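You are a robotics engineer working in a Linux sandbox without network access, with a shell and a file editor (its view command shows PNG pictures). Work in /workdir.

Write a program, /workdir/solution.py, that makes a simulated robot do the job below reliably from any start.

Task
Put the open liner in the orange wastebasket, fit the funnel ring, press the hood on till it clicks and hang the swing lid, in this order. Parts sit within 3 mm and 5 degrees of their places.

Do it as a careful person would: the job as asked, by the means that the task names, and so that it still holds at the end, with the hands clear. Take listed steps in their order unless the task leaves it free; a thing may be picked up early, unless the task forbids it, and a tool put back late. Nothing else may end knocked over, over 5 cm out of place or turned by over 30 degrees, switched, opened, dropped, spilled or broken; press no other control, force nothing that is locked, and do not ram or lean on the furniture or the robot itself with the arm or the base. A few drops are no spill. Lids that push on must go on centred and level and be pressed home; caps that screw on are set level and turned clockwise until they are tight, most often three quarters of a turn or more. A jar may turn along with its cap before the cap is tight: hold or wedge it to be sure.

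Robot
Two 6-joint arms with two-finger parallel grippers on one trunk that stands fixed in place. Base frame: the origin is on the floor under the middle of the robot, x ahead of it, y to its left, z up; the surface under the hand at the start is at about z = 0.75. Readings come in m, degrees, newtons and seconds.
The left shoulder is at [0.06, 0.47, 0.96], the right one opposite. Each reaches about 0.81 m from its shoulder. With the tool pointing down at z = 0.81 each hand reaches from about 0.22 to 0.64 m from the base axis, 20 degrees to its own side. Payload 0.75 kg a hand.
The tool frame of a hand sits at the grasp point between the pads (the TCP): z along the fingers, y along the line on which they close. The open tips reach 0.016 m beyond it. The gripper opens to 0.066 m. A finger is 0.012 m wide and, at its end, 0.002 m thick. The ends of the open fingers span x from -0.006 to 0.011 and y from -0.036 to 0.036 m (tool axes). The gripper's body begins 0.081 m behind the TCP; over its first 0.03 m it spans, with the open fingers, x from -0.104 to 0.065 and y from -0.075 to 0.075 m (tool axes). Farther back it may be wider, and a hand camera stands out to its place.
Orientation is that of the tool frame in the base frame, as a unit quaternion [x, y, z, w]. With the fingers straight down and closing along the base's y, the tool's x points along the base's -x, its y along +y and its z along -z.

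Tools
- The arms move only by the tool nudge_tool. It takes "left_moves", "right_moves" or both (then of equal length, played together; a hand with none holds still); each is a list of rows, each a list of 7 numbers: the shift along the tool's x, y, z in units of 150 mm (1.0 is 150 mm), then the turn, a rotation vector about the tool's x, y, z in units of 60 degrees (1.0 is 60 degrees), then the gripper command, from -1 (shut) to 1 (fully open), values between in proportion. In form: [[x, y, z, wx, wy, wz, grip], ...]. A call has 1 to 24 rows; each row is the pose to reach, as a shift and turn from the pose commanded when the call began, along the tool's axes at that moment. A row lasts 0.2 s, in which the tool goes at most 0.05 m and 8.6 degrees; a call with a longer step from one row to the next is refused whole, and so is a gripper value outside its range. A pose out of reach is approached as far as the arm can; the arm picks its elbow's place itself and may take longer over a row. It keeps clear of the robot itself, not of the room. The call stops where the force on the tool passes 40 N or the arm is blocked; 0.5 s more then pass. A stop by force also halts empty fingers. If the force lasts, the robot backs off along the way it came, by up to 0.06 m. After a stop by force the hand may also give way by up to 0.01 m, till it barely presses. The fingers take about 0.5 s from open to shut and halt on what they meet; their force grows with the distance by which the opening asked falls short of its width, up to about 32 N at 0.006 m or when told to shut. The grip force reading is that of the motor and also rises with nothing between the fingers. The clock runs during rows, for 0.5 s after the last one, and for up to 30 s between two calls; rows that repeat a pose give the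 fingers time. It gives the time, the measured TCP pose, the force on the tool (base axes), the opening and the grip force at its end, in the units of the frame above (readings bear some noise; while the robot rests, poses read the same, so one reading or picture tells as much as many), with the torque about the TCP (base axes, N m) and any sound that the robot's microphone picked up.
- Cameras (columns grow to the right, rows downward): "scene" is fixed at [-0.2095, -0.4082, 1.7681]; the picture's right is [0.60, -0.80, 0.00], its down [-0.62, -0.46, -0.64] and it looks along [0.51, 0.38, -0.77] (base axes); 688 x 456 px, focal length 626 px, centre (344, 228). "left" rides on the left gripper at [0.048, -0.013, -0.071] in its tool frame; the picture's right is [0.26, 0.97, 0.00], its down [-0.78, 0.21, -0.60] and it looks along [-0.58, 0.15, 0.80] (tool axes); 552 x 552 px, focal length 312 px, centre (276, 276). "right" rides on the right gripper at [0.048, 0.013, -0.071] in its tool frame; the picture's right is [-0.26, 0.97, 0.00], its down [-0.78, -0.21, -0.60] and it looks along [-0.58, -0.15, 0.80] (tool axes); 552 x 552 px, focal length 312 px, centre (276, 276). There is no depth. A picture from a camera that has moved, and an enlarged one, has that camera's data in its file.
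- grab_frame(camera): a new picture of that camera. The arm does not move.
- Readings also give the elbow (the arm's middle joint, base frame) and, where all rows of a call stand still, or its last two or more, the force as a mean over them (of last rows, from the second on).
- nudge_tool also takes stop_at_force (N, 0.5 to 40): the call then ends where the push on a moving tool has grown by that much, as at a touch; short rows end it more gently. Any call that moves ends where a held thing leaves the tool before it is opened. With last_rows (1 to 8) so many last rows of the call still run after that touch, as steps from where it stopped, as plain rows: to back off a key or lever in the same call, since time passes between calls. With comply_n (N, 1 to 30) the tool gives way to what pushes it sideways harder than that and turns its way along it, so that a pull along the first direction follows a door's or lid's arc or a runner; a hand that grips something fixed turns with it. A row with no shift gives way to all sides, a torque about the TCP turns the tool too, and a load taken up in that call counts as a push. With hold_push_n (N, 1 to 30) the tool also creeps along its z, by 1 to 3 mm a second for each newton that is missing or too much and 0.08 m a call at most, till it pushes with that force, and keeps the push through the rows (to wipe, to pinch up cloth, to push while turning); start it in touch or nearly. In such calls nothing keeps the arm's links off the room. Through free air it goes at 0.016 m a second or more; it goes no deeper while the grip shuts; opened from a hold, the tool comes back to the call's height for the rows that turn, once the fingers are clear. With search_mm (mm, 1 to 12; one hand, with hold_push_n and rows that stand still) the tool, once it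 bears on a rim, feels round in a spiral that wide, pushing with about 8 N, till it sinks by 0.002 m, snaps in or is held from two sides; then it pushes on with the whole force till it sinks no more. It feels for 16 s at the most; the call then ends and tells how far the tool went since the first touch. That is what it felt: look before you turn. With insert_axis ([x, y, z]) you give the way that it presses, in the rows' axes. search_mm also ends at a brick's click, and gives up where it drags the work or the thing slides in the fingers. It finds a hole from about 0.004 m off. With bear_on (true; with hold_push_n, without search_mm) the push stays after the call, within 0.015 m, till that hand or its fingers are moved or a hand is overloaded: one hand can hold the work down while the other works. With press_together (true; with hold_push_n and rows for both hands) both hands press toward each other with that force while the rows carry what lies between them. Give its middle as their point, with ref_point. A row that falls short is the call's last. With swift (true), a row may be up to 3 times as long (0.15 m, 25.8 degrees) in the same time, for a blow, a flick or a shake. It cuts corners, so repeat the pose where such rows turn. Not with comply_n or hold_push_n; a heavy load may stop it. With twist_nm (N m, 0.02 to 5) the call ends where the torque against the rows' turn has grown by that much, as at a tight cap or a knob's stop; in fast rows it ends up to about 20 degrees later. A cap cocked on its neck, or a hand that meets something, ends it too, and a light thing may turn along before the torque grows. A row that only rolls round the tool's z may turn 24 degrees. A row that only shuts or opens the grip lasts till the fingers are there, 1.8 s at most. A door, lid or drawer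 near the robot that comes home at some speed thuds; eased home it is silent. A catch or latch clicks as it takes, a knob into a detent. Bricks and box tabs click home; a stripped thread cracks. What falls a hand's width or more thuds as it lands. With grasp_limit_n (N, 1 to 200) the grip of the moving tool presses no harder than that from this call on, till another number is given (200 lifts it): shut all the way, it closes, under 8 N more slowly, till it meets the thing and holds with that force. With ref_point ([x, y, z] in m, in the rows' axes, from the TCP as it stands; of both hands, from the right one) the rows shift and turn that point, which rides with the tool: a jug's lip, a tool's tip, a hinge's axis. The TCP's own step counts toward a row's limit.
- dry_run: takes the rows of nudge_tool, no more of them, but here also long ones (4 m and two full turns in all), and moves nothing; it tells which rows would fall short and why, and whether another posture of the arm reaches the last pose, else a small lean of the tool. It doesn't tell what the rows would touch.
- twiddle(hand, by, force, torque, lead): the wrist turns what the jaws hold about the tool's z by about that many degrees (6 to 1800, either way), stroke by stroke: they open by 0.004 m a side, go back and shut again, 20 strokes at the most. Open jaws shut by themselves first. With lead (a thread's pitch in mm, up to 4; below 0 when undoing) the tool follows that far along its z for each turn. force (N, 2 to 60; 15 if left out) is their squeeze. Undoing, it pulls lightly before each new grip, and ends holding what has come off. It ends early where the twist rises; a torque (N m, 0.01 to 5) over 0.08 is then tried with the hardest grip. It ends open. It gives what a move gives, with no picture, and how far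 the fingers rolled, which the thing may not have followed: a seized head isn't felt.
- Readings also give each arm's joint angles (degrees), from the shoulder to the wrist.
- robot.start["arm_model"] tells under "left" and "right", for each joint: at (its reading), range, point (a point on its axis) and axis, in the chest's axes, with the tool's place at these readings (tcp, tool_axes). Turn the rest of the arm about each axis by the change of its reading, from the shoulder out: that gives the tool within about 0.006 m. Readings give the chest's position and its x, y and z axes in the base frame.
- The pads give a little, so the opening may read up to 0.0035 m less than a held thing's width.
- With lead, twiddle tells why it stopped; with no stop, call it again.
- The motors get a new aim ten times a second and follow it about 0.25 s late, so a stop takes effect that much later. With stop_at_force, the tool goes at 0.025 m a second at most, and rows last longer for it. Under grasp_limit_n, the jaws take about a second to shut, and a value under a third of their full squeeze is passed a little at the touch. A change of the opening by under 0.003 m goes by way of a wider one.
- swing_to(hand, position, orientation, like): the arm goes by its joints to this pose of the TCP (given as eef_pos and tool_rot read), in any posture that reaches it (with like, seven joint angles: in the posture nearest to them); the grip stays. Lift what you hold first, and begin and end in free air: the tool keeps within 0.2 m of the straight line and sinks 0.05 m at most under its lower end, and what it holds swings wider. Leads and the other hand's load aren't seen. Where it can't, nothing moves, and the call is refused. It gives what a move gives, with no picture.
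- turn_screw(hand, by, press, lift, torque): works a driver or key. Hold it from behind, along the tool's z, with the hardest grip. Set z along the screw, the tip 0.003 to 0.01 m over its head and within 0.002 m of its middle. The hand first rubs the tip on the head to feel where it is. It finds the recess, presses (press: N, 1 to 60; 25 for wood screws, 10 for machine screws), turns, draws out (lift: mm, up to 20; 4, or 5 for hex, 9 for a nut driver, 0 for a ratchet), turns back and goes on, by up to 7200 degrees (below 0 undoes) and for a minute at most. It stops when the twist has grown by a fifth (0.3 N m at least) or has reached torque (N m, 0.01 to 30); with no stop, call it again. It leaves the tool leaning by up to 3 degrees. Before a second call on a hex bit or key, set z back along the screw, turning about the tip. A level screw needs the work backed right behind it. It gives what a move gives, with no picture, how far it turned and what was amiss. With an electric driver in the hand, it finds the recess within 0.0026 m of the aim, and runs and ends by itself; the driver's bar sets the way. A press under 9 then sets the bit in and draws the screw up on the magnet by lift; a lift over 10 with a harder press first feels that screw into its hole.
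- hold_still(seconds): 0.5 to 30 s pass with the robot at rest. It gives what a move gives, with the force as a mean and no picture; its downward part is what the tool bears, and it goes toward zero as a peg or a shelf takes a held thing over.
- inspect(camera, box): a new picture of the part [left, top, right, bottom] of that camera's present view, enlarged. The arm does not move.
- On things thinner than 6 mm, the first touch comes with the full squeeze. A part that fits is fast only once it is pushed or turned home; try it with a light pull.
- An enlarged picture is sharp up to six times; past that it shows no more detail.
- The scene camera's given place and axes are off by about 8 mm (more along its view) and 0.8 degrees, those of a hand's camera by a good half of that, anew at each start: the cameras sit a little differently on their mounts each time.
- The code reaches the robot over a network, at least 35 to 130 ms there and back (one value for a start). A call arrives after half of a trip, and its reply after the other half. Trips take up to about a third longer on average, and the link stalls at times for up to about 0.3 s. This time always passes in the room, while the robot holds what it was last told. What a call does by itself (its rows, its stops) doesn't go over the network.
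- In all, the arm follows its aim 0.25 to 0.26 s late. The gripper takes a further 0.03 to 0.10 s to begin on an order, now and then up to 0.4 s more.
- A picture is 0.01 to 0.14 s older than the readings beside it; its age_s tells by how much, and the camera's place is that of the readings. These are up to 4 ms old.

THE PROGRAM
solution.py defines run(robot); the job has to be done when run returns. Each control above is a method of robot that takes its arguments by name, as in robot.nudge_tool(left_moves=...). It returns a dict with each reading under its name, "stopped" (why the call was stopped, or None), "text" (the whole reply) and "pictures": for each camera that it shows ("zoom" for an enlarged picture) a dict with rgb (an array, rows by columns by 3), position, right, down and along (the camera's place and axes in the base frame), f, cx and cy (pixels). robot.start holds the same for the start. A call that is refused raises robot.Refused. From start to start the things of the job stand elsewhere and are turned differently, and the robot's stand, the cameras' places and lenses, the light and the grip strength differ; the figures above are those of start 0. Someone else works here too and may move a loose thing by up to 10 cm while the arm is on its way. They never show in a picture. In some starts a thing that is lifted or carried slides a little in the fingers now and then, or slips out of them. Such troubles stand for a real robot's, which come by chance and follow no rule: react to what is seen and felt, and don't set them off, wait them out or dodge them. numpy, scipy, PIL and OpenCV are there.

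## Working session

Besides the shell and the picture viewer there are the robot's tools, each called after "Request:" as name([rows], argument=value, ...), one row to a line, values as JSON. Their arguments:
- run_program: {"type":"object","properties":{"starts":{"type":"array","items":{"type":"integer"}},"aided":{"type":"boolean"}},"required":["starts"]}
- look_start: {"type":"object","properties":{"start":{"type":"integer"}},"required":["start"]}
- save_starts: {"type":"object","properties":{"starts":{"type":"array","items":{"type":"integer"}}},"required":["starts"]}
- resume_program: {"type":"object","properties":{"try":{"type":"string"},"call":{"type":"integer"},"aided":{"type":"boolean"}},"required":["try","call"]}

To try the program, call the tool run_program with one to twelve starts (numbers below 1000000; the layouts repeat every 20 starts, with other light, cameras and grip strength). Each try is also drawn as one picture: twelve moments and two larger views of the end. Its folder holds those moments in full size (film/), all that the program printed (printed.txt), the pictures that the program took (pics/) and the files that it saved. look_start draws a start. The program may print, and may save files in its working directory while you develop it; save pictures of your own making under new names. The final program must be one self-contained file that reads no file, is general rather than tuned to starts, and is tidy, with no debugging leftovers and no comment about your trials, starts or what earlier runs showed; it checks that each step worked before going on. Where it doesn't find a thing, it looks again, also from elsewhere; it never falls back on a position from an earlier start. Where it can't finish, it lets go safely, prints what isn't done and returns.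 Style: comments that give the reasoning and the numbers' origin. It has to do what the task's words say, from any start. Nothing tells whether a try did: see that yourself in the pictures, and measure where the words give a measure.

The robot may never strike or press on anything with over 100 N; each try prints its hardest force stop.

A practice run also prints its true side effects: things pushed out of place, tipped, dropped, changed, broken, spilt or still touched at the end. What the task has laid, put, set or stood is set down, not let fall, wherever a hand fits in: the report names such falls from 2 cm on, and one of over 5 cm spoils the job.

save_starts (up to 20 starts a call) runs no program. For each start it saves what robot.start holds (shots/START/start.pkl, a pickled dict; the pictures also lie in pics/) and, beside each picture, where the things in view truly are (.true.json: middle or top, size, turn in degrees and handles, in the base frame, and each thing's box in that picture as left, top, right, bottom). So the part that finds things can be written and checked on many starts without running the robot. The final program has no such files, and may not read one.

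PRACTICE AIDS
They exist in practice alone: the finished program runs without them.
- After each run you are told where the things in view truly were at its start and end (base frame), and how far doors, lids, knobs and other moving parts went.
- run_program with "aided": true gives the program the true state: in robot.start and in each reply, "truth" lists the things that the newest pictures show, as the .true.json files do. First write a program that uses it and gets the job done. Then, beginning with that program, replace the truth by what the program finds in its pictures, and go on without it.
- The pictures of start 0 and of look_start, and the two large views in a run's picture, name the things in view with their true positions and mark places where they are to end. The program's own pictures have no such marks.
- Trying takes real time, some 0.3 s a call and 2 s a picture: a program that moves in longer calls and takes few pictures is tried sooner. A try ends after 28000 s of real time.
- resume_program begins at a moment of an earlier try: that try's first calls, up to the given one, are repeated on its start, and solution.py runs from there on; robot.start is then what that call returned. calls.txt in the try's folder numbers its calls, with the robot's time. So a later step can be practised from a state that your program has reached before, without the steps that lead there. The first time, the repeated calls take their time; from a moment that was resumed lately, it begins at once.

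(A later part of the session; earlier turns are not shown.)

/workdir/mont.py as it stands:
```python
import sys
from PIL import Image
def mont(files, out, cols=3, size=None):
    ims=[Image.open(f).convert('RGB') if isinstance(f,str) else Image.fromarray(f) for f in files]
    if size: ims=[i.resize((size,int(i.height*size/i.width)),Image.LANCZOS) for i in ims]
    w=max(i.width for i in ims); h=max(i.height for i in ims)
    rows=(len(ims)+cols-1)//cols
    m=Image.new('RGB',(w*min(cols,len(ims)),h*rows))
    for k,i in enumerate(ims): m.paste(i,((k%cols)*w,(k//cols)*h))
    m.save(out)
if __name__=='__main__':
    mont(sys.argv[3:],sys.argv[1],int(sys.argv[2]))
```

```bash
cd /workdir && cat src/e_plan.py
```

```text
# ---------------------------------------------------------------- choosing grips and views

# Heights of the parts' feet in the finished basket: its floor is 4 mm thick, the ring's 2.5 mm
# flange lies on the 150 mm rim, the hood's plate on the flange, and the pins in the notches.
SEAT = {LINER: 4 * MM, RING: 127.5 * MM, HOOD: 137 * MM, LID: 156.8 * MM}
# Heights of the feet on the way: 3 cm over what is to be crossed; the ring droops by up to 5 cm.
TRAVEL = {LINER: 0.935, RING: 0.975, HOOD: 0.94, LID: 0.965}
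LOOK_BACK = shift(z=-0.11)  # from here the hand's camera shows the whole part that it is about to grip

# A pinch: where the fingers' end goes (mm, part frame), the heading along which they close, their
# slant from the vertical, the thickness between them (mm), and a cost for being less firm.
Pinch = collections.namedtuple("Pinch", "point closing slant thickness cost")
# A plan: `grip` is the tool in the part's frame, `turn` the part's turn from source to goal, or
# None if it cannot stay upright on the way.
Plan = collections.namedtuple("Plan", "hand shape pinch grip source goal turn cost")


def pinches(shape, lean):
    """The ways to pinch a part. The hand may lean along the pinched wall, since the pads stay flat."""
    if shape is LINER:
        # Pinched in the middle of a wall, the liner bends and hangs 20 degrees askew; next to a corner
        # it hangs nearly straight. A hand that leans over the corner has to stay farther from it.
        for side in (1, -1):
            gap = 12 + 22 * max(0, np.tan(side * lean))
            cost = (gap - 12) / 3 + abs(lean) / (6 * DEG)  # a leaning finger also meets the basket's rim sooner
            yield Pinch((side * (60.8 - gap), 46.8, 121), 90, 0, 1.5, cost)
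            yield Pinch((60.1, -side * (47.5 - gap), 121), 0, 0, 1.5, cost + 1)
    elif shape is RING:
        # The slope leaves upright fingers only 3 mm of the flange. Slanted ones get deep enough
        # for the outer one to prop up the funnel, once the ring has drooped to 51 to 58 degrees.
        for (slant, depth), along in itertools.product(((40, 16), (35, 13.5), (30, 11)), (0, -20, 20)):
            inward, z = depth * np.sin(slant * DEG), 23.75 - depth * np.cos(slant * DEG)
            cost = (40 - slant) / 4 + abs(along) / 8
            yield Pinch((along, 58.1 - inward, z), 90, slant, 7, cost)
            yield Pinch((70.6 - inward, along, z), 0, slant, 7, cost + 0.5)
    elif shape is HOOD:
        yield Pinch((61.7, 0, 30), 0, 0, 4.9, 0)  # a gable
    else:
        yield Pinch((0, 0, 32.5), 90, 0, 5.4, 0)  # the tab, across
        yield Pinch((0, 0, 33), 0, 0, 43.2, 2)  # and along


def grips(shape):
    """Pinches, their tool poses in the part's frame and their leans."""
    for lean, half, flip in itertools.product(np.arange(-56, 57, 8) * DEG, (0, np.pi), (0, np.pi)):
        for pinch in pinches(shape, lean):
            wall = spin(z=half) @ shift(*np.multiply(pinch.point, MM)) @ spin(z=(pinch.closing - 90) * DEG)
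            yield pinch, wall @ spin(x=-pinch.slant * DEG) @ spin(y=lean) @ spin(z=flip) @ DOWN @ inverse(TIP), abs(lean)


def clearance(points, shape, frame):
    """Least distance of points from the box round a part."""
    local = apply(inverse(frame), points) - (0, 0, shape.size[2] / 2)
    return np.linalg.norm(np.maximum(np.abs(local) - shape.size * (1, 1, 0.5), 0), axis=1).min()


def raised(frame, height):
    """The pose with its origin at this height."""
    return shift(z=height - frame[2, 3]) @ frame


def carry_path(plan):
    """Poses of a part on its way from over its source to over its goal."""
    start, end = (raised(frame, TRAVEL[plan.shape]) for frame in (plan.source, plan.goal))
    if plan.turn is None:  # the joints take the shortest way, and the part is lifted by as much as it dips
        ends = [plan.hand.angles_for(frame @ plan.grip) + plan.hand.error for frame in (start, end)]
        frames = [plan.hand.linkage.tool(angles) @ inverse(plan.grip) for angles in np.linspace(*ends, 13)]
        return [shift(z=start[2, 3] - apply(frame, plan.shape.points)[:, 2].min()) @ frame for frame in frames]
    # It turns late, away from the clutter.
    turn = plan.turn + (heading(end) - heading(start) - plan.turn + np.pi) % (2 * np.pi) - np.pi
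    return [shift(*(end - start)[:3, 3] * share) @ about(start[:3, 3], (0, 0, turn * share ** 1.5)) @ start
            for share in np.linspace(0, 1, 13)]


def solve_path(hand, tools):
    """Joint angles along tool poses, or None if the arm cannot follow them without a jump."""
    path = []
    for tool in tools:
        path.append(hand.linkage.solve(tool))
        if path[-1] is None or np.abs(path[-1] - path[-2:][0]).max() > 60 * DEG:
            return None


def over_rim(tool, opening):
    """How high the fingers' backs pass over the basket's rim; the tool pose is in the basket's frame."""
    backs = [(np.linspace(*FINGER_EDGES[0], 30) + (0, opening / 2, 0)) * (x, y, 1) for x in (-0.5, 1) for y in (-1, 1)]
    backs = apply(tool, np.concatenate(backs))
    return backs[(np.abs(backs[:, :2]) > (71.8 * MM, 59.3 * MM)).any(1), 2].min(initial=1) - BASKET.size[2]


def crowding(shape, frame, pinch, grip, obstacles):
    """Cost of gripping or releasing a part at frame, for the hand's nearness to other things."""
    tool = frame @ grip
    hull, body = apply(tool, HULL), apply(frame, shape.points[::10])
    tips = apply(tool @ TIP, [(0, side * (pinch.thickness / 2 + 20) * MM, 0) for side in (-1, 1)])
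    around = np.r_[hull, tips, apply(tool @ LOOK_BACK, HULL)]
    room = min([hull[:, 2].min() - TABLE] + [
        clearance(around, *other) for other in obstacles if clearance(frame[None, :3, 3], *other) > 0.02])
    # The clutter is behind the parts, so the hand should not jut out beyond its part.
    jut = hull[:, 0].max() - body[:, 0].max() if frame[2, 3] < TABLE + MM else -1
    return max(0, jut + 0.01) / 0.012 + max(0, 0.03 - room) / 0.007 if room > 8 * MM else np.inf


def plan_transfer(hands, shape, source, target, obstacles):
    """Chooses hand, grip and turn for taking a part from source to target; None if there is no way."""
    options, height = [], TRAVEL[shape]
    for hand, (pinch, grip, lean) in itertools.product(hands, grips(shape)):
        pick = source @ grip
        ends = solve_path(hand, [pick @ LOOK_BACK, pick, raised(source, height) @ grip])
        for half in (0, np.pi) * (ends is not None):
            goal = target @ spin(z=half)
            over = solve_path(hand, [raised(goal, height) @ grip, goal @ grip])
            # An elbow bent by 28 degrees leaves 2 cm of reach for lining the part up.
            if over is None or over[:, 2].min() < hand.linkage.crank + 28 * DEG:
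                continue
            stretch = max(0, 55 * DEG - np.r_[ends, over][:, 2].min())
            grazing = max(0, (pick @ hand.mount)[2, 2] + 0.65)  # the camera should look down on the part
            cost = (pinch.cost + (lean / (22 * DEG)) ** 2 + stretch / (8 * DEG) + 12 * grazing
                    + sum(crowding(shape, frame, pinch, grip, obstacles) for frame in (source, goal)))
            turn = (heading(goal) - heading(source) + np.pi) % (2 * np.pi) - np.pi
            options += [Plan(hand, shape, pinch, grip, source, goal, way, cost + (5 if way is None else abs(way) / (150 * DEG)))
                        for way in (turn, turn - np.copysign(2 * np.pi, turn), None) if cost < np.inf]
    for plan in sorted(options, key=lambda plan: plan.cost):
        path = [source] + carry_path(plan) + [plan.goal]
        if solve_path(plan.hand, [frame @ plan.grip for frame in path]) is not None:
            return plan
    return None


def plan_route(hands, shape, source, seat, obstacles, spots, front):
    """The direct transfer to the seat or, if that is much more awkward, one by way of a free spot.

    The table is known to be there from x = front on. Returns the transfers, none if there is no way.
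    """
    direct = plan_transfer(hands, shape, source, seat, obstacles)
    best = (direct.cost, [direct]) if direct else (np.inf, [])
    regrip = 8  # what a second grip costs
    for (x, y), yaw, aside in itertools.product(spots, np.arange(0, 180, 20) * DEG, (0, -0.04)):
        halt = shift(x, y + aside * np.sign(y - seat[1, 3]), TABLE) @ spin(z=yaw)
        halt[0, 3] += min(0, front - apply(halt, shape.points)[:, 0].min())  # as near to the robot as is safe
        if best[0] < regrip + 3 or min(clearance(apply(halt, shape.points), *other) for other in obstacles) < 0.02:
            continue
        second = plan_transfer(hands, shape, halt, seat, obstacles)
        first = second and second.cost + regrip < best[0] and plan_transfer(hands, shape, source, halt, obstacles)
        if first and first.cost + second.cost + regrip < best[0]:
            best = (first.cost + second.cost + regrip, [first, second])
    return best[1]


def arm_points(hand, angles):
    """Points on the gripper's hull and along the forearm."""
    frames = hand.linkage.frames(angles)
    return np.concatenate([apply(frames[5], HULL), apply(frames[5], [(0, -0.036, 0.016), (0, 0.036, 0.016)]),
                           np.linspace(frames[2][:3, 3], frames[4][:3, 3], 6)])


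def plan_view(hand, bodies, target, elevations, busy, screens, other_eye, start=None):
    """The tool pose from which the hand's camera shows most of the bodies' contours, or None.

    The hand keeps clear of the busy points, also on its way from the joint angles start. Screens
    are triangles that hide things. A view at right angles to that from other_eye is preferred,
    since each camera judges depth poorly.
    """
    options = []
    for azimuth, elevation, distance, up in itertools.product(
            range(0, 360, 15), range(25, 66, 10), (0.28, 0.33, 0.39, 0.46), (1, -1)):
        eye = (shift(*target) @ spin(z=azimuth * DEG) @ spin(y=-elevation * DEG) @ shift(x=distance))[:3, 3]
        tool = hand.looking(eye, target, (0, 0, up))
        angles = hand.linkage.solve(tool)
        if angles is None or abs(angles[3]) > 100 * DEG:
            continue
        way = [angles] if start is None else np.linspace(angles, start, 5)[:-1]
        points = np.concatenate([arm_points(hand, step) for step in way])
        room = np.linalg.norm(points[:, None] - busy, axis=2).min()
        # Behind the basket stand tall things; in front of it nothing is higher than 0.97 m.
        if points[:, 2].min() < 0.99 or points[points[:, 2] < 1.1, 0].max(initial=0) > target[0] + 0.03 or room < 0.07:
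            continue
        square = np.linalg.norm(np.cross(unit(eye - target), unit(other_eye - target)))
        steep = max(0, elevations[0] - elevation, elevation - elevations[1])
        options.append(((0.5 if start is None else 2) * square - 2.5 * distance + 5 * min(room, 0.11) - 0.1 * abs(angles[3]) - steep / 40, tool))

    def merit(option):
        tool = option[1]
        camera, shares = tool @ hand.mount, []
        hiding = np.concatenate([*screens, apply(tool, gripper_surface(FULL_OPENING))])
        for body in bodies:
            index, contour = body.shape.visible((inverse(body.pose) @ camera)[:3, 3])
            rim = apply(body.pose, body.shape.points[index[contour]][::4])
            seen = apply(inverse(camera), rim)
            others = [apply(other.pose, other.shape.triangles) for other in bodies if other is not body]
            inside = (np.abs(seen[:, :2]) < 0.8 * seen[:, 2:]).all(1)
            shares.append((inside & ~behind(np.concatenate([hiding, *others]), camera[:3, 3], rim)).mean())
        return option[0] + np.average(np.log(np.add(shares, 0.05)), weights=(2, 1))

    return max(sorted(options, key=lambda option: -option[0])[:25], key=merit, default=(0, None))[1]


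def plan_press(hands, hood):
    """Tool poses that set both hands' shut fingers on opposite points of the hood's plate, or None.

    The hood clicks only if it goes down level, and its middle is open, so it takes two hands.
    Each keeps 25 mm to its own side of an upright plane through the hood's middle.
    """
    planes = np.array([(np.sin(angle), np.cos(angle), 0) for angle in np.arange(-60, 61, 15) * DEG])
    options = []
    for x, y in itertools.product((0, -30, 30, -55, 55), (-57, 57)):
        choices = []
        for hand in hands:
            point = apply(hood, np.array([x * hand.side, y * hand.side, 18]) * MM)
            homeward = np.arctan2(*(hand.linkage.base[:3, 3] - point)[1::-1])
            costs, tools = [np.full(len(planes), np.inf)], [None]
            for lean, veer, roll in itertools.product(range(8, 57, 12), (-35, 0, 35), range(0, 360, 30)):
                tool = (shift(*point) @ spin(z=homeward + veer * DEG) @ spin(y=lean * DEG)
                        @ spin(z=roll * DEG) @ DOWN @ inverse(TIP))
                hull = apply(tool, HULL)
                room = (hand.side * (hull - hood[:3, 3]) @ planes.T).min(0)
                # The fingers must not lean over the opening, where the gables are.
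                if room.max() < 0.025 or tool[:3, 2] @ hood[:3, 1] * np.sign(y * hand.side) > 0.15:
                    continue
                angles = hand.linkage.solve(tool)
                if angles is not None and hand.linkage.solve(shift(z=0.03) @ tool) is not None:
                    stretch = max(0, 55 * DEG - angles[2]) / (8 * DEG)
                    jut = max(0, hull[:, 0].max() - hood[0, 3] - 0.08) / 0.02
                    costs.append(np.where(room < 0.025, np.inf, (lean / 25) ** 2 + stretch + jut + abs(x) / 60))
                    tools.append(tool)
            choices.append([(cost.min(), tools[cost.argmin()]) for cost in np.transpose(costs)])
        options += [(left[0] + right[0], [left[1], right[1]]) for left, right in zip(*choices)]
    cost, tools = min(options, key=lambda option: option[0])
    return tools if cost < np.inf else None
```

```bash
cd /workdir && sed -n 1,260p src/f_job.py
```

```text
# ---------------------------------------------------------------- how the parts go in

def tipped(pivot, rise_x, rise_y):
    """A tilt about a low point (mm) that makes a part rise by these angles (degrees) along x and y."""
    return about(np.multiply(pivot, MM), np.array([rise_y, -rise_x, 0]) * DEG)


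def way_in(shape, side, droop):
    """The poses, relative to its seat, through which a part goes in; it is lined up at the first.

    The arms are good to about 2 mm, the hood's and the lid's fits to 1.5 and 1.1 mm. So these
    go in tilted: the low end dips in with room to spare and slides up to its wall, which leaves
    the whole play for the high end. Should it slide too far, the light basket gives way.
    `side` has the signs (x, y) of the low end.
    """
    x, y = side
    if shape is LINER:
        steps = [((0, 0, height), np.eye(4)) for height in (160, 60, 0)]
    elif shape is RING:
        # The far edge is set on the rim; the near one follows till the finger under it nears the rim.
        low, last = (tipped((75 * x, 62.5 * y, 22.5), -x * angle, -y * angle) for angle in (droop, 6.5 if y else 5.5))
        steps = [((2 * x, 2 * y, 9), low), ((1.5 * x, 1.5 * y, -1), low), ((1.5 * x, 1.5 * y, -1), last)]
    elif shape is HOOD:
        # The skirt is 15.5 mm deep, and the tilt lifts the next corners by 10.5 mm.
        low = tipped((76.5 * x, 64 * y, 0), -4 * x, -4.8 * y)
        steps = [((10 * x, 10 * y, 22), low), ((-2 * x, -2 * y, 6), low), ((-2 * x, -2 * y, 5), np.eye(4))]
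    else:
        # The lid's ends meet the gables from 15 mm over the seat on; the tilt lifts one end by 12 mm.
        low = tipped((58.2 * x, 0, 22), -6 * x, 0)
        steps = [((-8 * x, 0, 21), low), ((1.8 * x, 0, 5), low), ((1.2 * x, 0, 1), np.eye(4))]
    return [shift(*np.multiply(step, MM)) @ tilt for step, tilt in steps]


# ---------------------------------------------------------------- the job

ORDER = (LINER, RING, HOOD, LID)
TRIES = 5
CLOSELY = (2 * MM,) * 3 + (0.7 * DEG,) * 3
TRACKED = (1.5 * MM,) * 3 + (0.1 * DEG, 0.1 * DEG, 0.5 * DEG)
LYING = (8 * MM, 8 * MM, 3 * MM, 1 * DEG, 1 * DEG, 4 * DEG)
ROUGHLY = (5 * MM,) * 3 + (3 * DEG,) * 3
RETURNED = (1 * MM,) * 3 + (0.2 * DEG,) * 3  # a camera that has come back to a post
ON_TOOL = (0.3 * MM,) * 3 + (0.1 * DEG,) * 3  # a camera in the frame of its own hand
UNTOUCHED = (0.5 * MM, 0.5 * MM, 0.2 * MM, 0.1 * DEG, 0.1 * DEG, 0.2 * DEG)
NUDGED = (3 * MM, 3 * MM, 0.3 * MM, 0.3 * DEG, 0.3 * DEG, 1.5 * DEG)
NEAR_SEARCH = (11, 7, 5, 3, 2.5)


class Job:
    def __init__(self, robot):
        self.rig = Rig(robot)
        self.stack = BASKET  # the basket with all that is fitted to it, as one shape
        self.fitted = {}  # shape -> pose in the basket's frame
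        self.loose = None  # that pose of the present part, once it has been let go on the basket
        self.plan = None  # of the part that is in a hand
        self.in_hand = None  # that part's pose in the tool frame
        self.trail = []  # joint angles by which it was carried
        self.observer = None  # the hand that watches the basket
        self.posts = []  # its joint angles at each post, the present one first, and its readings' correction
        self.basket = None  # the basket's pose as it sees it

    # ------------------------------------------------------------ finding

    def survey(self):
        """Looks for the basket and all parts, from enough places to calibrate both arms as well."""
        rig = self.rig
        for hand, shapes in ((rig.left, [BASKET, LINER, LID]), (rig.right, [BASKET, RING, HOOD])):
            rig.search(hand, shapes, looks=3)

    def find(self, shape):
        """Searches the whole table with one hand, then the other."""
        rig = self.rig
        side = rig.place(shape)[1, 3] if shape.name in rig.spot_of else 0
        for hand in sorted(rig.hands, key=lambda hand: -hand.side * side):
            if not rig.search(hand, [shape]):
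                return
        raise Trouble(f"the {shape.name} is not to be seen")

    def seat(self, shape, basket):
        return basket @ shift(z=SEAT[shape])

    def whole(self, shape):
        """The basket with all that is on it."""
        return self.stack if self.loose is None else self.stack.joined(shape, self.loose)

    def obstacles(self, shape):
        return [(other, self.rig.place(other)) for other in (self.stack, *ORDER)
                if other is not shape and other not in self.fitted and other.name in self.rig.spot_of]

    def post_observer(self, plan):
        """Finds the free hand two posts from which its camera sees the part go in, since one view
        tells depth poorly, and has it fix the basket's pose from each."""
        rig, hand, shape = self.rig, plan.hand, plan.shape
        observer, basket = rig.other(hand), rig.place(BASKET)
        hover = raised(plan.goal, TRAVEL[shape]) if shape is LINER else shift(z=0.02) @ plan.goal
        way = carry_path(plan)[5:] + [plan.goal]
        busy = np.concatenate([np.r_[arm_points(hand, hand.linkage.angles(frame @ plan.grip)),
                                     apply(frame, shape.points[::20])] for frame in way])
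        # The liner is tall and its slant shows best from the side; the rest is seen from above.
        height, elevations = (0.18, (25, 35)) if shape is LINER else (0.16, (35, 55))
        scene = ([Body(hover, FIXED, shape), Body(basket, FIXED, self.stack)], apply(basket, (0, 0, height)),
                 elevations, busy, [apply(hover @ plan.grip, gripper_surface(0.005))])
        first = plan_view(observer, *scene, (hover @ plan.grip @ hand.mount)[:3, 3])
        if first is None:
            raise Trouble("there is no place from which to watch the basket")
        second = plan_view(observer, *scene, (first @ observer.mount)[:3, 3], observer.linkage.angles(first))
        hand.park()
        self.observer, self.posts, observer.opening = observer, [], FULL_OPENING
        for view in [first] if second is None else [first, second]:
            (observer.go if self.posts else observer.visit)(view)
            rig.rest(1)
            picture = rig.picture(observer, apply(basket, (0, 0, 0.11)))
            seen = rig.relocate(observer, self.whole(shape), picture)
            correction = inverse(seen) @ picture.camera.pose @ inverse(observer.as_read() @ observer.mount)
            self.posts.insert(0, (observer.aim, correction))
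            print("  post", (apply(inverse(basket), (view @ observer.mount)[:3, 3]) / MM).round())  #D
        self.basket = rig.place(BASKET)
        self.posts = [(angles, self.basket @ correction) for angles, correction in self.posts]

    # ------------------------------------------------------------ fetching

    def pick(self, plan):
        """Grips the part, looking again on the way down and just before the fingers close."""
        rig, hand, shape, source = self.rig, plan.hand, plan.shape, plan.source
        # Under the ring's flange, and between liner and basket, there is little room for a finger.
        play = 6 if shape is LINER and self.loose is not None else 16 if shape is RING else 24
        hand.opening = min(FULL_OPENING, (plan.pinch.thickness + play) * MM)
        hand.visit(source @ plan.grip @ LOOK_BACK)
        if self.loose is None and shape is not LINER:  # too little of the liner shows to learn from
            source = same_way(rig.relocate(hand, shape, rig.picture(hand)), source)
        else:
            source = self.confirm(hand, shape, source)
        hand.glide(source @ plan.grip @ shift(z=-0.035))
        for attempt in range(3):
            found = self.confirm(hand, shape, source)
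            if attempt and np.linalg.norm(offset(found @ plan.grip, hand.tool())[:3]) < 2.5 * MM:
                break
            source = found
            hand.land(source @ plan.grip)
        print("  landed", fmt(offset(found @ plan.grip, hand.tool())))  #D
        self.plan, self.in_hand, self.trail = plan._replace(source=found), inverse(plan.grip), []
        hand.grip(0)
        print("  width", hand.width(), rig.reading[hand.name + "_grasp_force"])  #D
        self.check_grip()
        if self.loose is None:
            hand.glide(shift(z=0.04) @ hand.tool(), 0.25)
        else:
            hand.follow(shift(z=0.024) @ hand.tool(), 0.2)
        hand.glide(raised(found, TRAVEL[shape]) @ plan.grip)
        self.check_grip()

    def confirm(self, hand, shape, frame):
        """Checks in a new picture that a part still lies near frame; returns the pose refined."""
        picture, fits = self.rig.picture(hand), []
        picture.camera.doubt = np.array(ON_TOOL)
        body, within = (shape, np.eye(4)) if self.loose is None else (self.whole(shape), self.loose)
        for doubt, reaches in ((CLOSELY, NEAR_SEARCH), (LYING, WIDE_SEARCH)):
            part = Body(frame @ inverse(within), doubt, body)
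            fit([picture], [part], reaches)
            fits.append((*picture.support(part), part.pose @ within))
            print("  confirm %.2f/%d" % fits[-1][:2], fmt(offset(frame, fits[-1][2])))  #D
            if fits[-1][0] > 0.8:
                break
        support, count, found = max(fits, key=lambda entry: entry[0])
        if support < 0.6 and count > 25:
            raise Trouble(f"the {shape.name} is not where it was")
        return found if count > 25 else frame

    def holding(self):
        """The pads give, so the opening reads a little under the part's thickness."""
        thickness = self.plan.pinch.thickness * MM
        return max(0.5 * MM, thickness - 5 * MM) < self.plan.hand.width() < thickness + 4 * MM

    def check_grip(self):
        if not self.holding():
            raise Trouble(f"the {self.plan.shape.name} is not in the fingers")

    def carry(self):
        """Takes the held part to over its goal."""
        plan = self.plan
        self.trail = [plan.hand.angles_for(frame @ plan.grip) for frame in carry_path(plan)]
        plan.hand.move(self.trail, 0.6)
        self.check_grip()

    def set_down(self, frame):
        """Lowers the held part and lets it go."""
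        plan = self.plan
        plan.hand.glide(shift(z=0.02) @ frame @ plan.grip, 0.3)
        plan.hand.follow(frame @ plan.grip)
        self.release()

    def release(self):
        """Opens the fingers by no more than there is room for, and takes the hand away."""
        shape, hand = self.plan.shape, self.plan.hand
        hand.grip(hand.width() + {LINER: 2.5, RING: 7}.get(shape, 12) * MM)
        self.plan = None
        # The fingers leave as straight up as their pads allow, since moving along the wall would drag
        # the part. The ring rests on the lower finger, which therefore leaves a little flatter.
        closing = hand.tool()[:3, 1]
        way = unit((0, 0, 1) - closing * closing[2]) - 0.27 * closing * np.sign(closing[2]) * (shape is RING)
        hand.follow(shift(*0.024 * unit(way)) @ hand.tool())
        hand.glide(shift(*0.015 * unit(way)) @ hand.tool(), 0.2)
        hand.opening = min(hand.opening + 0.01, FULL_OPENING)
        hand.park()

    def put_back(self):
        """After a mishap: a part that is still held goes back whence it came, and both hands get clear."""
        plan = self.plan
        if plan and self.holding():
            hand = plan.hand
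            if self.trail:
                hand.glide(raised(hand.tool(), hand.linkage.tool(self.trail[-1] + hand.error)[2, 3]), 0.25)
                nearest = np.abs(self.trail - hand.read()).max(1).argmin()
                hand.move(self.trail[nearest::-1], 0.6)
            self.set_down(plan.source)
        elif plan:
            self.release()
        for hand in self.rig.hands:
            if hand.tool()[2, 3] < 0.96:
                hand.glide(hand.tool() @ shift(z=-0.035), 0.2)
            hand.park()

    # ------------------------------------------------------------ fitting

    def measure(self, shape, starts, basket_doubt, doubt=ROUGHLY):
        """Fits a part, from the best of several first guesses, and the basket to new pictures.

        The observer has seen the basket uncovered from its posts, so its views are the reference.
        """
        rig, observer, pictures = self.rig, self.observer, []
        middle = apply(starts[0], (0, 0, shape.size[2] / 2)) * 0.6 + apply(self.basket, (0, 0, 0.1)) * 0.4
        for angles, correction in self.posts:
            if pictures:
                observer.move([angles])
            rig.rest()
            pictures.append(rig.picture(observer, middle, 0.125 + 0.4 * max(0, middle[2] - 0.9)))
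            pictures[-1].camera = Body(correction @ observer.as_read() @ observer.mount,
                                       FIXED if len(self.posts) == 1 else RETURNED)
        self.posts.reverse()
        watching = list(pictures)
        if self.plan and shape is not LINER:  # the liner fills the view of the hand that holds it
            pictures.append(rig.picture(self.plan.hand))
        cameras, fits = [picture.camera.pose for picture in pictures], []
        for start in starts:
            for picture, camera in zip(pictures, cameras):
                picture.camera.pose = camera
            bodies = part, stack = Body(start, doubt, shape), Body(self.basket, basket_doubt, self.stack)
            fit(pictures, bodies)
            fits.append((agreement(watching, part, bodies), agreement(watching, stack, bodies), part.pose, stack.pose))
            notes = (notes if len(fits) > 1 else []) + [(sum(fits[-1][:2]), len(fits), " ".join("%.2f/%d" % p.support(b, bodies) for p in pictures for b in bodies), "cam", fmt(offset(cameras[-1], pictures[-1].camera.pose)), "basket", fmt(offset(self.basket, stack.pose)))]  #D
            if fits[-1][0] > 0.76 and fits[-1][1] > 0.6:
                break
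        *shares, frame, basket = max(fits, key=lambda entry: entry[0] + entry[1])
        print("  fit %d of" % len(fits), *max(notes)[1:]); keep(self, shape, pictures, cameras, starts, basket_doubt, frame, basket)  #D
        if shares[0] < 0.55 or shares[1] < 0.45:
            raise Trouble(f"the {shape.name} and the basket do not show as they should")
        self.basket = basket
        return frame
```

```bash
cd /workdir && sed -n 261,490p src/f_job.py; cat dev/exp_base.py; cat dev/dev.py; cat dev/d.sh
```

```text
    def measure_held(self, basket_doubt=UNTOUCHED, doubt=ROUGHLY):
        """As measure, for the part in the hand, which may have swung or slid about the pinch."""
        self.check_grip()
        plan, tool = self.plan, self.plan.hand.tool()
        pinch, frame = apply(tool @ TIP, (0, 0, -8 * MM)), tool @ self.in_hand
        # It droops about the pinched wall, by giving way, and swings about the closing line, by slipping.
        axis = unit(np.cross((0, 0, 1), tool[:3, 1])) * np.sign(tool[:3, 1] @ (frame[:3, 3] - pinch))
        starts = [about(pinch, axis * droop * DEG) @ frame for droop in (0, 7, -7, 14, 21)]
        starts += [shift(z=-6 * MM) @ start for start in starts[:2]]
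        starts += [about(pinch, tool[:3, 1] * swing * DEG) @ frame for swing in (-10, 10, -20, 20)]
        held = self.measure(plan.shape, starts[:1] if doubt is TRACKED else starts, basket_doubt, doubt)
        self.in_hand = inverse(plan.hand.tool()) @ held
        print("  in hand", fmt(offset(inverse(plan.grip), self.in_hand)), "at", fmt(offset(same_way(self.seat(plan.shape, self.basket), held), held)), plan.hand.width()); tru(self.rig.reading, plan.shape)  #D
        return held

    def tools_in(self):
        """The held part's poses on its way in, and the tool poses that bring it there."""
        plan, shape, tool = self.plan, self.plan.shape, self.plan.hand.tool()
        held = tool @ self.in_hand
        seat = same_way(self.seat(shape, self.basket), held)
        across = np.array([plan.pinch.closing == 0, plan.pinch.closing == 90])
        side = np.where((plan.grip @ TIP)[:2, 3] > 0, -1, 1)  # the end away from the fingers
        if shape is HOOD:
            # Its low corner pushes the ring back where that juts out over the rim.
            jut = (inverse(seat) @ self.basket @ self.fitted[RING])[:2, 3]
            side = np.where(np.abs(jut) > 0.7 * MM, np.sign(jut), side)
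        droop = np.arcsin(-held[2, :2] @ (side * across)) / DEG
        frames = [seat @ step for step in way_in(shape, side * across if shape is RING else side, max(droop, 7))]
        tools = [frame @ inverse(self.in_hand) for frame in frames]
        if shape is RING:
            # Its grip is a hinge, so the hand need not turn as the near edge comes down.
            hinge = np.r_[-side * across * (RING.size[:2] - 4.4 * MM), RING.size[2]]
            tools[2] = shift(*apply(frames[2], hinge) - apply(frames[1], hinge)) @ tools[1]
        if shape is LINER:
            # It is let go short of the floor, by 15 mm at most, before the outer finger's back meets the rim.
            lift = shift(z=np.clip(-0.7 * MM - over_rim(inverse(self.basket) @ tools[2], 3.6 * MM), 1 * MM, 15 * MM))
            frames[2], tools[2] = lift @ frames[2], lift @ tools[2]
        return frames, tools

    def line_up(self, basket_doubt):
        """Brings the held part to the start of its way in, and corrects that by the pictures."""
        hand = self.plan.hand
        for attempt in range(5):
            held = self.measure_held(basket_doubt if attempt == 0 else UNTOUCHED)
            frames, tools = self.tools_in()
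            miss = offset(frames[0], held)
            print("  miss", fmt(miss))  #D
            # What is left is made good on the way in; it only has to be small enough to be measured alike.
            if np.abs(miss / np.repeat([2.5 * MM, 1.5 * DEG], 3)).max() < 1 + attempt / 4:
                return tools
            hand.land(tools[0])
        raise Trouble(f"the {self.plan.shape.name} cannot be lined up")

    def insert(self):
        """Puts the held part in its seat; backs out and tries again if it has caught on an edge."""
        plan, hand, shape = self.plan, self.plan.hand, self.plan.shape
        if shape is RING:
            droop = (54 - plan.pinch.slant) * DEG
            axis = unit(np.cross((plan.grip @ TIP)[:3, 3] * (plan.pinch.closing == 0, plan.pinch.closing == 90, 0), (0, 0, -1)))
            self.in_hand = self.in_hand @ about(apply(plan.grip @ TIP, (0, 0, -0.013)), -axis * droop)
        for attempt in range(3):
            tools = self.line_up(NUDGED if attempt else UNTOUCHED)
            if shape is LINER:
                hand.land(tools[1], 0.25)
                self.measure_held(doubt=TRACKED)
                hand.land(self.tools_in()[1][2])
            else:
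                hand.follow(tools[1])
                hand.follow(tools[2])
            grip = self.in_hand
            if shape is RING:
                self.in_hand = inverse(hand.tool()) @ self.tools_in()[0][2]
            held = self.measure_held(NUDGED, TRACKED if shape is LINER else ROUGHLY)
            goal = self.tools_in()[0][2]
            proud = (apply(inverse(goal) @ held, shape.points) - shape.points)[:, 2].max()
            print("  went in", fmt(offset(goal, held)), "highest %.1f" % (proud / MM), self.rig.reading[hand.name + "_contact_force"])  #D
            if proud < {LINER: 12, RING: 7, HOOD: 6, LID: 5}[shape] * MM:
                return
            hand.follow(shift(z=0.01) @ tools[0], 0.2)
            self.in_hand = grip
        raise Trouble(f"the {shape.name} does not go in")

    def inspect(self, shape):
        """Measures how the part sits on the basket."""
        seat = self.seat(shape, self.basket)
        self.rig.rest(1)
        starts = [seat] + [seat @ shift(z=4 * MM) @ about((0, 0, shape.size[2] / 2), (x * 6 * DEG, y * 6 * DEG, 0))
                           for x, y in ((1, 0), (-1, 0), (0, 1), (0, -1))]
        frame = self.measure(shape, starts, NUDGED)
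        self.loose = inverse(self.basket) @ same_way(frame, self.basket)
        self.rig.new_spot(BASKET, self.basket)
        print("  sits", fmt(offset(self.seat(shape, np.eye(4)), self.loose)))  #D
        self.rig.rest(); tru(self.rig.reading, shape)  #D

    def sits(self, shape):
        """Whether the part is in its seat, with 0.5 mm and a degree to spare for the measuring.

        The hood may stand 3 mm higher before it is pressed.
        """
        if self.loose is None:
            return False
        middle = shift(z=shape.size[2] / 2)
        miss = offset(self.seat(shape, np.eye(4)) @ middle, self.loose @ middle)
        return np.hypot(*miss[:2]) < 2.5 * MM and abs(miss[2]) < 4 * MM and np.linalg.norm(miss[3:]) < 4 * DEG

    def press(self):
        """Presses the hood down with both hands, harder step by step, till it is heard to click."""
        rig = self.rig
        tools = plan_press(rig.hands, self.seat(HOOD, rig.place(BASKET)))
        if tools is None:
            raise Trouble("the hands cannot both reach the hood")
        print("  press", *(fmt(offset(self.seat(HOOD, rig.place(BASKET)), tool @ TIP @ DOWN)) for tool in tools))  #D
        for hand in rig.hands:
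            hand.park()
        for hand, tool in zip(rig.hands, tools):
            hand.opening = 0
            hand.visit(shift(z=0.028) @ tool)
            hand.land(shift(z=6 * MM) @ tool)
        goals = {hand: hand.angles_for(tool) + hand.bias for hand, tool in zip(rig.hands, tools)}
        rig.snapped = False
        # A command that is off by a multiple of the sag makes the soft joints push straight down,
        # and as hard with either hand.
        for push in np.arange(0.5, 4, 0.25):
            rig.send({hand: np.linspace(hand.aim, goal + push * hand.sag(goal), 4)[1:] for hand, goal in goals.items()})
            print("  push", push, *(rig.reading[h.name + "_contact_force"] for h in rig.hands), *(((h.tool() - t)[:3, 3] / MM).round(1) for h, t in zip(rig.hands, tools))); tru(rig.reading, HOOD)  #D
            if rig.snapped:
                break
        rig.send({hand: np.linspace(hand.aim, hand.angles_for(shift(z=0.028) @ tool), 8)[1:]
                  for hand, tool in zip(rig.hands, tools)})
        for hand in rig.hands:
            hand.park()
        if not rig.snapped:
            raise Trouble("the hood does not click")

    # ------------------------------------------------------------ the whole

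    def choose(self, shape):
        """The plan that brings the part to its seat, after moving it to within the other hand's reach if need be."""
        rig, basket = self.rig, self.rig.place(BASKET)
        seat = self.seat(shape, basket)
        if self.loose is not None:
            route = [plan_transfer(rig.hands, shape, basket @ self.loose, seat, self.obstacles(shape))]
        else:
            spots = [rig.place(other)[:2, 3] for other in (shape, *self.fitted)]
            front = min(apply(rig.place(other), other.points)[:, 0].min()
                        for other in (BASKET, *ORDER) if other.name in rig.spot_of)
            route = plan_route(rig.hands, shape, rig.place(shape), seat, self.obstacles(shape), spots, front)
        print("==", shape.name, [desc(plan) for plan in route], rig.reading["time_s"])  #D
        if len(route) > 1:
            rig.other(route[0].hand).park()
            self.pick(route[0])
            self.carry()
            self.set_down(route[0].goal)
            rig.new_spot(shape, route[0].goal)
            self.find(shape)
            route = [plan_transfer(rig.hands, shape, rig.place(shape), seat, self.obstacles(shape))]
        if not route or route[0] is None:
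            raise Trouble(f"neither hand can take the {shape.name} to its seat")
        return route[0]

    def mount(self, shape):
        """Takes the part from the table, or from where it sits askew, and puts it in its seat."""
        plan = self.choose(shape)
        self.post_observer(plan)
        self.pick(plan)
        self.carry()
        self.insert()
        self.release()
        self.loose = self.seat(shape, np.eye(4))
        self.inspect(shape)

    def take_stock(self, shape):
        """Finds the basket and the part anew, be it on the table or on the basket."""
        rig = self.rig
        self.put_back()
        self.find(self.whole(shape))
        if self.loose is None:
            self.find(shape)
        else:
            seat = self.seat(shape, rig.place(BASKET))
            plan = plan_transfer(rig.hands, shape, seat, seat, self.obstacles(shape))
            if plan is None:
                raise Trouble("the basket is out of reach")
            self.post_observer(plan)
            self.inspect(shape)

    def complete(self, shape):
        """Fits one part; after a mishap it takes stock and tries again."""
        unsure = shape.name not in self.rig.spot_of or BASKET.name not in self.rig.spot_of
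        for attempt in range(TRIES):
            try:
                if unsure:
                    self.take_stock(shape)
                unsure = False
                if not self.sits(shape):
                    self.mount(shape)
                if self.sits(shape) or (shape is LINER and attempt > 1):
                    if shape is HOOD:
                        self.press()
                    # Hood and lid snap and settle into place more exactly than the pictures can tell.
                    self.fitted[shape] = self.loose if shape in (LINER, RING) else self.seat(shape, np.eye(4))
                    self.stack, self.loose = self.stack.joined(shape, self.fitted[shape]), None
                    return
                print(f"The {shape.name} sits askew; once more.")
            except Trouble as trouble:
                print(f"Trouble: {trouble}.")
                unsure = True
        raise Trouble(f"the {shape.name} is not in place after {TRIES} tries")


def run(robot):
    job = Job(robot)
    try:
        job.survey()
        for shape in ORDER:
            job.complete(shape)
    except Trouble as trouble:
        print(f"Giving up: {trouble}.")
    try:
        job.put_back()
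    except Trouble as trouble:
        print(f"The hands are not parked: {trouble}.")
    missing = [shape.name for shape in ORDER if shape not in job.fitted]
    print("Not done: " + ", ".join(missing) if missing else "Done.")

import pickle as _pk, time
_print=print
def print(*a):
    t=' '.join(map(str,a)); open('diag.txt','a').write(t+'\n')
    if not t.startswith(' ') and not t.startswith('=='): _print(t)
class Log:
    """Development wrapper: records every call."""
    def __init__(s, robot):
        s._r = robot; s.start = robot.start; s.Refused = robot.Refused; s.log = [('start', {}, robot.start)]
    def __getattr__(s, name):
        def call(**kw):
            r = getattr(s._r, name)(**kw); s.log.append((name, kw, r))
            if r.get('heard') or r.get('stopped'): print('  !!', len(s.log)-1, name, r.get('heard'), r.get('stopped'))
            return r
        return call
    def save(s): _pk.dump(s.log, open('log.pkl', 'wb'))
def toolT(s,h): return pose(s[h+'_eef_pos'],Rotation.from_quat(s[h+'_tool_rot']).as_rotvec())
_run = run
def run(robot):
    np.set_printoptions(suppress=True, linewidth=200)
    robot = Log(robot)
    try: main(robot)
    finally: robot.save(); _pk.dump(KEPT, open('meas.pkl','wb')); print('cpu', round(time.process_time()))
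def fmt(v): return '[%s | %s]'%(' '.join('%.1f'%x for x in v[:3]/MM),' '.join('%.1f'%x for x in v[3:]/DEG))
def show(name,T): print(name, (T[:3,3]/MM).round(1), (Rotation.from_matrix(T[:3,:3]).as_euler('xyz')/DEG).round(1))
TN={'liner':'open liner','funnel ring':'funnel ring','hood':'basket hood','swing lid':'swing lid'}
def tru(r,shape):
    T={t['name']:t for t in r.get('truth',[])}; t=T.get(TN[shape.name]); b=T.get('orange wastebasket')
    if t and b:
        d=spin(z=-b['yaw']*DEG)[:3,:3]@(np.array(t['centre'])-b['centre'])/MM
        print('   TRUE',shape.name,d.round(1),'yaw',(t['yaw']-b['yaw']+90)%180-90 if 'yaw' in t else '','tilt',t.get('tilt',''),b['tilt'],t.get('top_z',''),'basket',b['centre'],b['yaw'])
def desc(p):
    if p is None: return 'NONE'
    W=spin(z=(p.pinch.closing-90)*DEG)[:3,0]
    return '%s %d,%d/%d l%2.0f t%4.0f c%.0f'%(p.hand.name[0],*p.pinch.point[:2],p.pinch.slant,np.arcsin(abs(p.grip[:3,2]@W))/DEG,999 if p.turn is None else p.turn/DEG,p.cost)
KEPT=[]
def keep(job,shape,pictures,cameras,starts,doubt,frame,basket):
    KEPT.append(dict(shape=shape.name,pics=[(dict(rgb=p.rgb,f=p.focal,cx=p.centre[0]+.5,cy=p.centre[1]+.5),c,p.screens,p.camera.pose,p.camera.doubt) for p,c in zip(pictures,cameras)],
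        starts=starts,doubt=doubt,prior=job.basket,frame=frame,basket=basket,fitted={s.name:f for s,f in job.fitted.items()},truth=job.rig.reading.get('truth'),call=len(job.rig.robot.log),
        tool=job.rig.other(job.observer).tool(),held=job.plan is not None))
main = _run
#!/bin/bash
# d.sh RUN FROM TO : diagnostics between two headings
sed -n "/^== $2/,/^== ${3:-zzz}/p" /workdir/runs/$1/diag.txt | grep -v 'seen \|relocate\|confirm\|  post\|landed' | sed 's/ basket \[0\.[0-9]*, .*//; s/  */ /g' | cut -c1-170
```

View /workdir/start0/pics/000_scene.png

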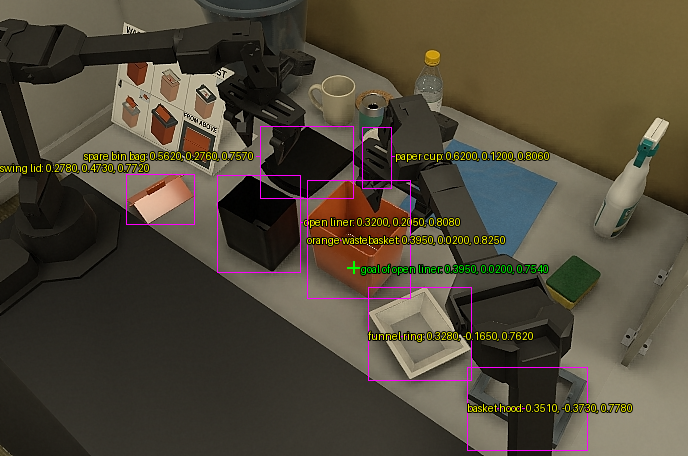

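```bash
cd /workdir && ls runs/ runs/021_start9 && dev/d.sh 021_start9 liner && cat dev/t_liner.py dev/lib.py dev/see.py dev/t_meas.py
```

```text
runs/:
002_start7
003_start14
003_start16
004_start0
004_start1
004_start4
004_start9
005_start0
005_start9
006_start1
006_start11
007_start1
007_start12
008_start0
008_start2
009_start0
009_start2
010_start0
011_start0
012_start0
012_start16
013_start0
013_start16
013_start2
013_start4
014_start0
014_start11
014_start16
014_start2
014_start5
014_start7
014_start8
014_start9
015_start11
015_start16
015_start2
015_start9
016_start0
016_start1
016_start7
016_start9
017_start0
017_start12
017_start7
017_start9
018_start0
018_start12
018_start7
018_start9
019_start0
020_start3
020_start6
021_start0
021_start12
021_start7
021_start9

runs/021_start9:
calls.txt
diag.txt
film
film.png
log.pkl
meas.pkl
pics
printed.txt
solution.py
== liner ['l -48,46/0 l 0 t-107 c2'] 53.9
 width 0.001 32.8
 fit 11 of 4 0.65/285 0.95/221 0.85/266 0.84/193 cam [0.2 0.3 -0.3 | -0.0 0.1 -0.0] basket [-0.0 -0.4 -0.0 | 0.0 0.0 -0.0]
 in hand [-2.1 4.8 -9.4 | 5.6 2.9 -1.4] at [-3.5 5.5 174.1 | 6.6 2.4 -1.1] 0.0012
 TRUE liner [ -2.7 -1.7 159. ] yaw tilt 0 1.063
 miss [-3.5 5.5 14.1 | 6.6 2.4 -1.1]
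 fit 1 of 1 0.90/276 0.84/196 0.66/285 0.93/218 cam [0.1 0.4 0.3 | -0.1 -0.0 0.1] basket [-0.0 -0.0 -0.0 | 0.0 0.0 -0.1]
 in hand [0.9 9.9 -9.5 | 4.7 2.2 3.2] at [3.2 3.9 160.2 | -1.3 -0.6 4.7] 0.0012
 TRUE liner [ 1.7 5.6 146. ] yaw tilt 0 1.046
 miss [3.2 3.9 0.2 | -1.3 -0.6 4.7]
 fit 1 of 1 0.70/285 0.95/216 0.85/273 0.79/196 cam [0.0 0.5 -0.3 | -0.0 -0.0 0.0] basket [0.0 -0.1 -0.0 | 0.0 0.0 0.1]
 in hand [1.0 9.6 -9.2 | 4.9 2.9 2.9] at [-1.3 -0.2 159.6 | 0.2 1.1 -0.4] 0.0012
 TRUE liner [ -1.2 0.7 145. ] yaw tilt 0 1.045
 miss [-1.3 -0.2 -0.4 | 0.2 1.1 -0.4]
 fit 1 of 1 0.70/194 0.77/208 0.59/182 0.93/247 cam [0.0 0.6 0.2 | -0.1 -0.1 0.0] basket [-0.4 0.1 0.0 | 0.0 -0.0 0.0]
 in hand [-2.6 9.8 -10.0 | 4.9 2.8 3.1] at [-3.8 -0.8 59.3 | -0.2 -0.1 0.4] 0.0012
 TRUE liner [-2.4 1.5 45. ] yaw tilt 0 0.947
 fit 1 of 1 0.64/151 0.93/329 0.68/167 0.91/248 cam [-1.2 -0.7 0.7 | 0.0 -0.2 -0.1] basket [-3.4 -0.9 0.1 | 0.8 0.3 -0.2]
 in hand [-8.2 9.3 -9.6 | 4.9 2.8 3.3] at [-8.9 -3.8 12.2 | 0.5 0.2 0.4] 0.001
 TRUE liner [-0. -4.1 0. ] yaw tilt 1 0.902
 went in [-9.0 -3.6 0.2 | 0.5 0.2 0.4] highest 0.8 [3.1, -2.9, 0.1]
 fit 1 of 1 0.97/115 0.94/246 0.96/104 0.89/345 cam [0.1 0.8 -0.4 | 0.0 -0.1 -0.0] basket [3.7 -0.5 -0.1 | -0.7 -0.1 -1.0]
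 sits [-1.6 1.7 -0.5 | -0.3 0.4 -2.5]
 TRUE liner [ 1.7 -2.6 -13. ] yaw tilt 0 0.886
== funnel ring ['r 0,47/40 l 0 t 76 c3'] 188.0
 width 0.0048 32.9
 fit 1 of 1 0.82/391 0.86/390 0.87/418 0.80/382 0.57/175 0.80/166 cam [-2.7 -0.4 3.1 | -0.3 0.1 -0.1] basket [0.1 -0.0 -0.0 | 0.0 -0.0 0.0]
 in hand [1.3 1.3 -11.0 | 12.5 0.4 0.0] at [2.6 1.8 90.5 | 12.3 0.5 -0.2] 0.0038
 TRUE funnel ring [ -1. -0.3 155. ] yaw 0.0 tilt 12 0 
 miss [2.6 14.8 66.0 | -0.0 0.5 -0.2]
 fit 1 of 1 0.77/433 0.68/223 0.82/425 0.75/257 0.42/174 0.31/99 cam [1.1 -5.5 3.0 | -1.7 0.1 -1.5] basket [0.0 0.4 -0.0 | -0.1 -0.0 0.0]
 in hand [1.7 1.3 -10.6 | 12.6 0.6 0.3] at [-0.3 1.2 23.9 | 12.5 0.2 0.0] 0.0038
 TRUE funnel ring [ 2.2 -0.4 87. ] yaw 0.0 tilt 12 0 
 miss [-0.3 -0.0 0.9 | 0.1 0.2 0.0]
 fit 11 of 8 0.78/429 0.87/206 0.72/433 0.85/163 0.77/188 0.79/58 cam [-5.7 -5.6 2.3 | 0.3 0.4 0.0] basket [1.7 -1.1 0.1 | 0.3 0.1 -0.3]
 in hand [2.7 -1.2 -9.0 | 8.3 0.5 -0.1] at [-2.8 2.1 7.7 | 7.2 0.0 -0.5] 0.0042
 TRUE funnel ring [ 3.2 -0.2 73. ] yaw 0.0 tilt 7 0 
 went in [-2.8 1.6 1.3 | 0.7 -0.0 -0.5] highest 2.2 [1.9, -0.1, -0.9]
 fit 3 of 3 0.75/450 0.85/206 0.80/449 0.91/245 cam [0.4 -0.1 0.4 | 0.1 -0.0 -0.1] basket [-0.7 -0.0 -0.0 | -0.2 -0.1 0.2]
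 sits [-1.2 5.5 4.7 | 4.0 -0.0 -0.1]
 TRUE funnel ring [ 2.3 -4.6 70. ] yaw 0.0 tilt 4 0 
The funnel ring sits askew; once more.
== funnel ring ['l 0,47/40 l 0 t 0 c0'] 302.7
Trouble: the funnel ring is not where it was.
Trouble: the wastebasket is not where it was.
Trouble: the wastebasket is not where it was.
Trouble: the wastebasket is not where it was.
Giving up: the funnel ring is not in place after 5 tries.
Not done: funnel ring, hood, swing lid
cpu 109
from t_meas import *
for r in sys.argv[1:]:
    M=meas(r)
    for k,m in enumerate(M):
        if m['shape']!='liner': continue
        h=(inverse(m['basket'])@m['starts'][0])[2,3]
        doubt=(3*MM,3*MM,.3*MM,.3*DEG,.3*DEG,2*DEG) if not m['held'] else TRACKED if len(m['starts'])==1 else ROUGHLY
        if h>.1: continue
        pics,(a,b)=scene(m,False); a=Body(m['starts'][0],doubt,LINER); fit(pics,[a,b]); t=true_off(m)
        print(r,k,'held' if m['held'] else 'rest','old',off(m,m['frame'],m['basket']).round(1),'new',off(m,a.pose,b.pose).round(1),'true',None if t is None else t.round(1),'%.2f'%agreement(pics,a,[a,b]),'yaw %.1f'%(offset(b.pose,same_way(a.pose,b.pose))[5]/DEG))
import glob,sys,pickle,json
sys.path.insert(0,'/workdir')
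exec(compile(''.join(open(f).read() for f in sorted(glob.glob('/workdir/src/[a-z]_*.py'))),'core','exec'))
from mont import mont
def fmt(v): return '[%s | %s]'%(' '.join('%.1f'%x for x in v[:3]/MM),' '.join('%.1f'%x for x in v[3:]/DEG))
NAMES={'funnel ring':RING,'swing lid':LID,'basket hood':HOOD,'orange wastebasket':BASKET,'open liner':LINER}
def truth(st):
    return {NAMES[t['name']]:pose(t['centre'][:2]+[.75],(0,0,t.get('yaw',93)*DEG)) for t in json.load(open(f'/workdir/shots/{st%20}/pics/000_scene.true.json'))['things'] if t['name'] in NAMES}
def toolT(s,h): return pose(s[h+'_eef_pos'],Rotation.from_quat(s[h+'_tool_rot']).as_rotvec())
def draw(pic,parts,z=1,gamma=.75,screens=False):
    im=np.uint8(255*(pic.rgb/255)**gamma)
    if screens:
        for s in pic.screens:
            cv2.drawContours(im,cv2.findContours(pic.paint(s),cv2.RETR_LIST,cv2.CHAIN_APPROX_NONE)[0],-1,(255,0,255),1)
    if z!=1: im=cv2.resize(im,None,fx=z,fy=z,interpolation=cv2.INTER_CUBIC if z>1 else cv2.INTER_AREA)
    for b in parts:
        P,n,f,w,c=pic.edges(b,parts,3)
        U=pic.pixels(apply(inverse(pic.camera.pose)@b.pose,P))
        for u,ww,m in zip(U,w,dot(U-f,n)):
            u=np.round((u+.5)*z-.5).astype(int); im[u[1]:u[1]+1+(z>1),u[0]:u[0]+1+(z>1)]=(0,255,0) if ww>0 and abs(m)<1.3 else (0,160,255)
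    return im
np.set_printoptions(suppress=True,linewidth=200)
def show(name,T): print(name,(T[:3,3]/MM).round(1),(Rotation.from_matrix(T[:3,:3]).as_euler('xyz')/DEG).round(1))
class Replay:
    """Shots of a logged run; .at(k) makes the rig see shot k."""
    def __init__(s,run):
        s.log=pickle.load(open(glob.glob(f'/workdir/runs/{run}*/log.pkl')[0],'rb')); s.start=s.log[0][2]; s.shots=[]; rd=s.start
        for i,(n,kw,r) in enumerate(s.log):
            if n in('grab_frame','inspect'): s.shots.append((i,kw['camera'],r,rd))
            elif 'left_eef_pos' in r: rd=r
        s.rig=Rig(s)
    def at(s,k,zoom=False):
        i,c,s.r,s.rig.reading=s.shots[k]
        if c=='scene': return None,None
        h=s.rig.hands[HANDS.index(c)]
        return h,s.rig.picture(h,around=apply(h.tool(),(0,0,.2)) if 'zoom' in s.r['pictures'] else None)
    def grab_frame(s,**k): return s.r
    inspect=grab_frame
SH={s.name:s for s in (BASKET,LINER,RING,HOOD,LID)}
def meas(run):
    return pickle.load(open(glob.glob(f'/workdir/runs/{run}/meas.pkl')[0],'rb'))
def scene(m,final=True):
    """pictures and bodies of a kept measurement"""
    pics=[Picture(d,Body(c1 if final else c0,dd),sc) for k,(d,c0,sc,c1,dd) in enumerate(m["pics"])]
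    stack=BASKET
    for n,f in m['fitted'].items(): stack=stack.joined(SH[n],f)
    return pics,(Body(m['frame'],ROUGHLY,SH[m['shape']]),Body(m['basket'] if final else m['prior'],m['doubt'],stack))
from lib import *
ims=[]
for a in sys.argv[1:]:
    run,k=a.split(':'); m=meas(run)[int(k)]
    pics,bodies=scene(m)
    ims+=[draw(p,bodies) for p in pics]
mont(ims,'/workdir/v/see.png',4 if len(ims)>4 else 2,size=None if len(ims)<=4 else 480)
from lib import *
from multiprocessing import Pool
TN={'liner':'open liner','funnel ring':'funnel ring','hood':'basket hood','swing lid':'swing lid'}
MID={'liner':58,'funnel ring':12.5,'hood':28.4,'swing lid':22.1}
def true_off(m):
    T={t['name']:t for t in m['truth'] or []}; t=T.get(TN[m['shape']]); b=T.get('orange wastebasket')
    if t and b: return m['basket'][:3,:3].T@(np.array(t['centre'])-b['centre'])/MM
def off(m,frame,basket): return apply(inverse(basket)@frame,(0,0,MID[m['shape']]*MM))/MM-(0,0,75)
```

```bash
cd /workdir && ls -lt --time-style=full-iso dev | head -70 | awk '{print $7,$9,$5}' | cut -c1-8,19- | column -c 200; for d in runs/02*; do echo $d $(stat -c %y $d/calls.txt | cut -c12-19) $(wc -l < $d/calls.txt) $(tail -1 $d/calls.txt | cut -c1-80); done; grep -l -i "inside\|spread\|from within" dev/exp*.py
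```

```text
runs/020_start3 00:00:00 235 235 629.1 s nudge_tool
runs/020_start6 00:00:00 236 236 623.5 s nudge_tool
runs/021_start0 00:00:00 215 215 465.4 s nudge_tool
runs/021_start12 00:00:00 322 322 662.5 s nudge_tool
runs/021_start7 00:00:00 152 152 334.4 s nudge_tool
runs/021_start9 00:00:00 207 207 448.9 s nudge_toolbash: column: command not found
```

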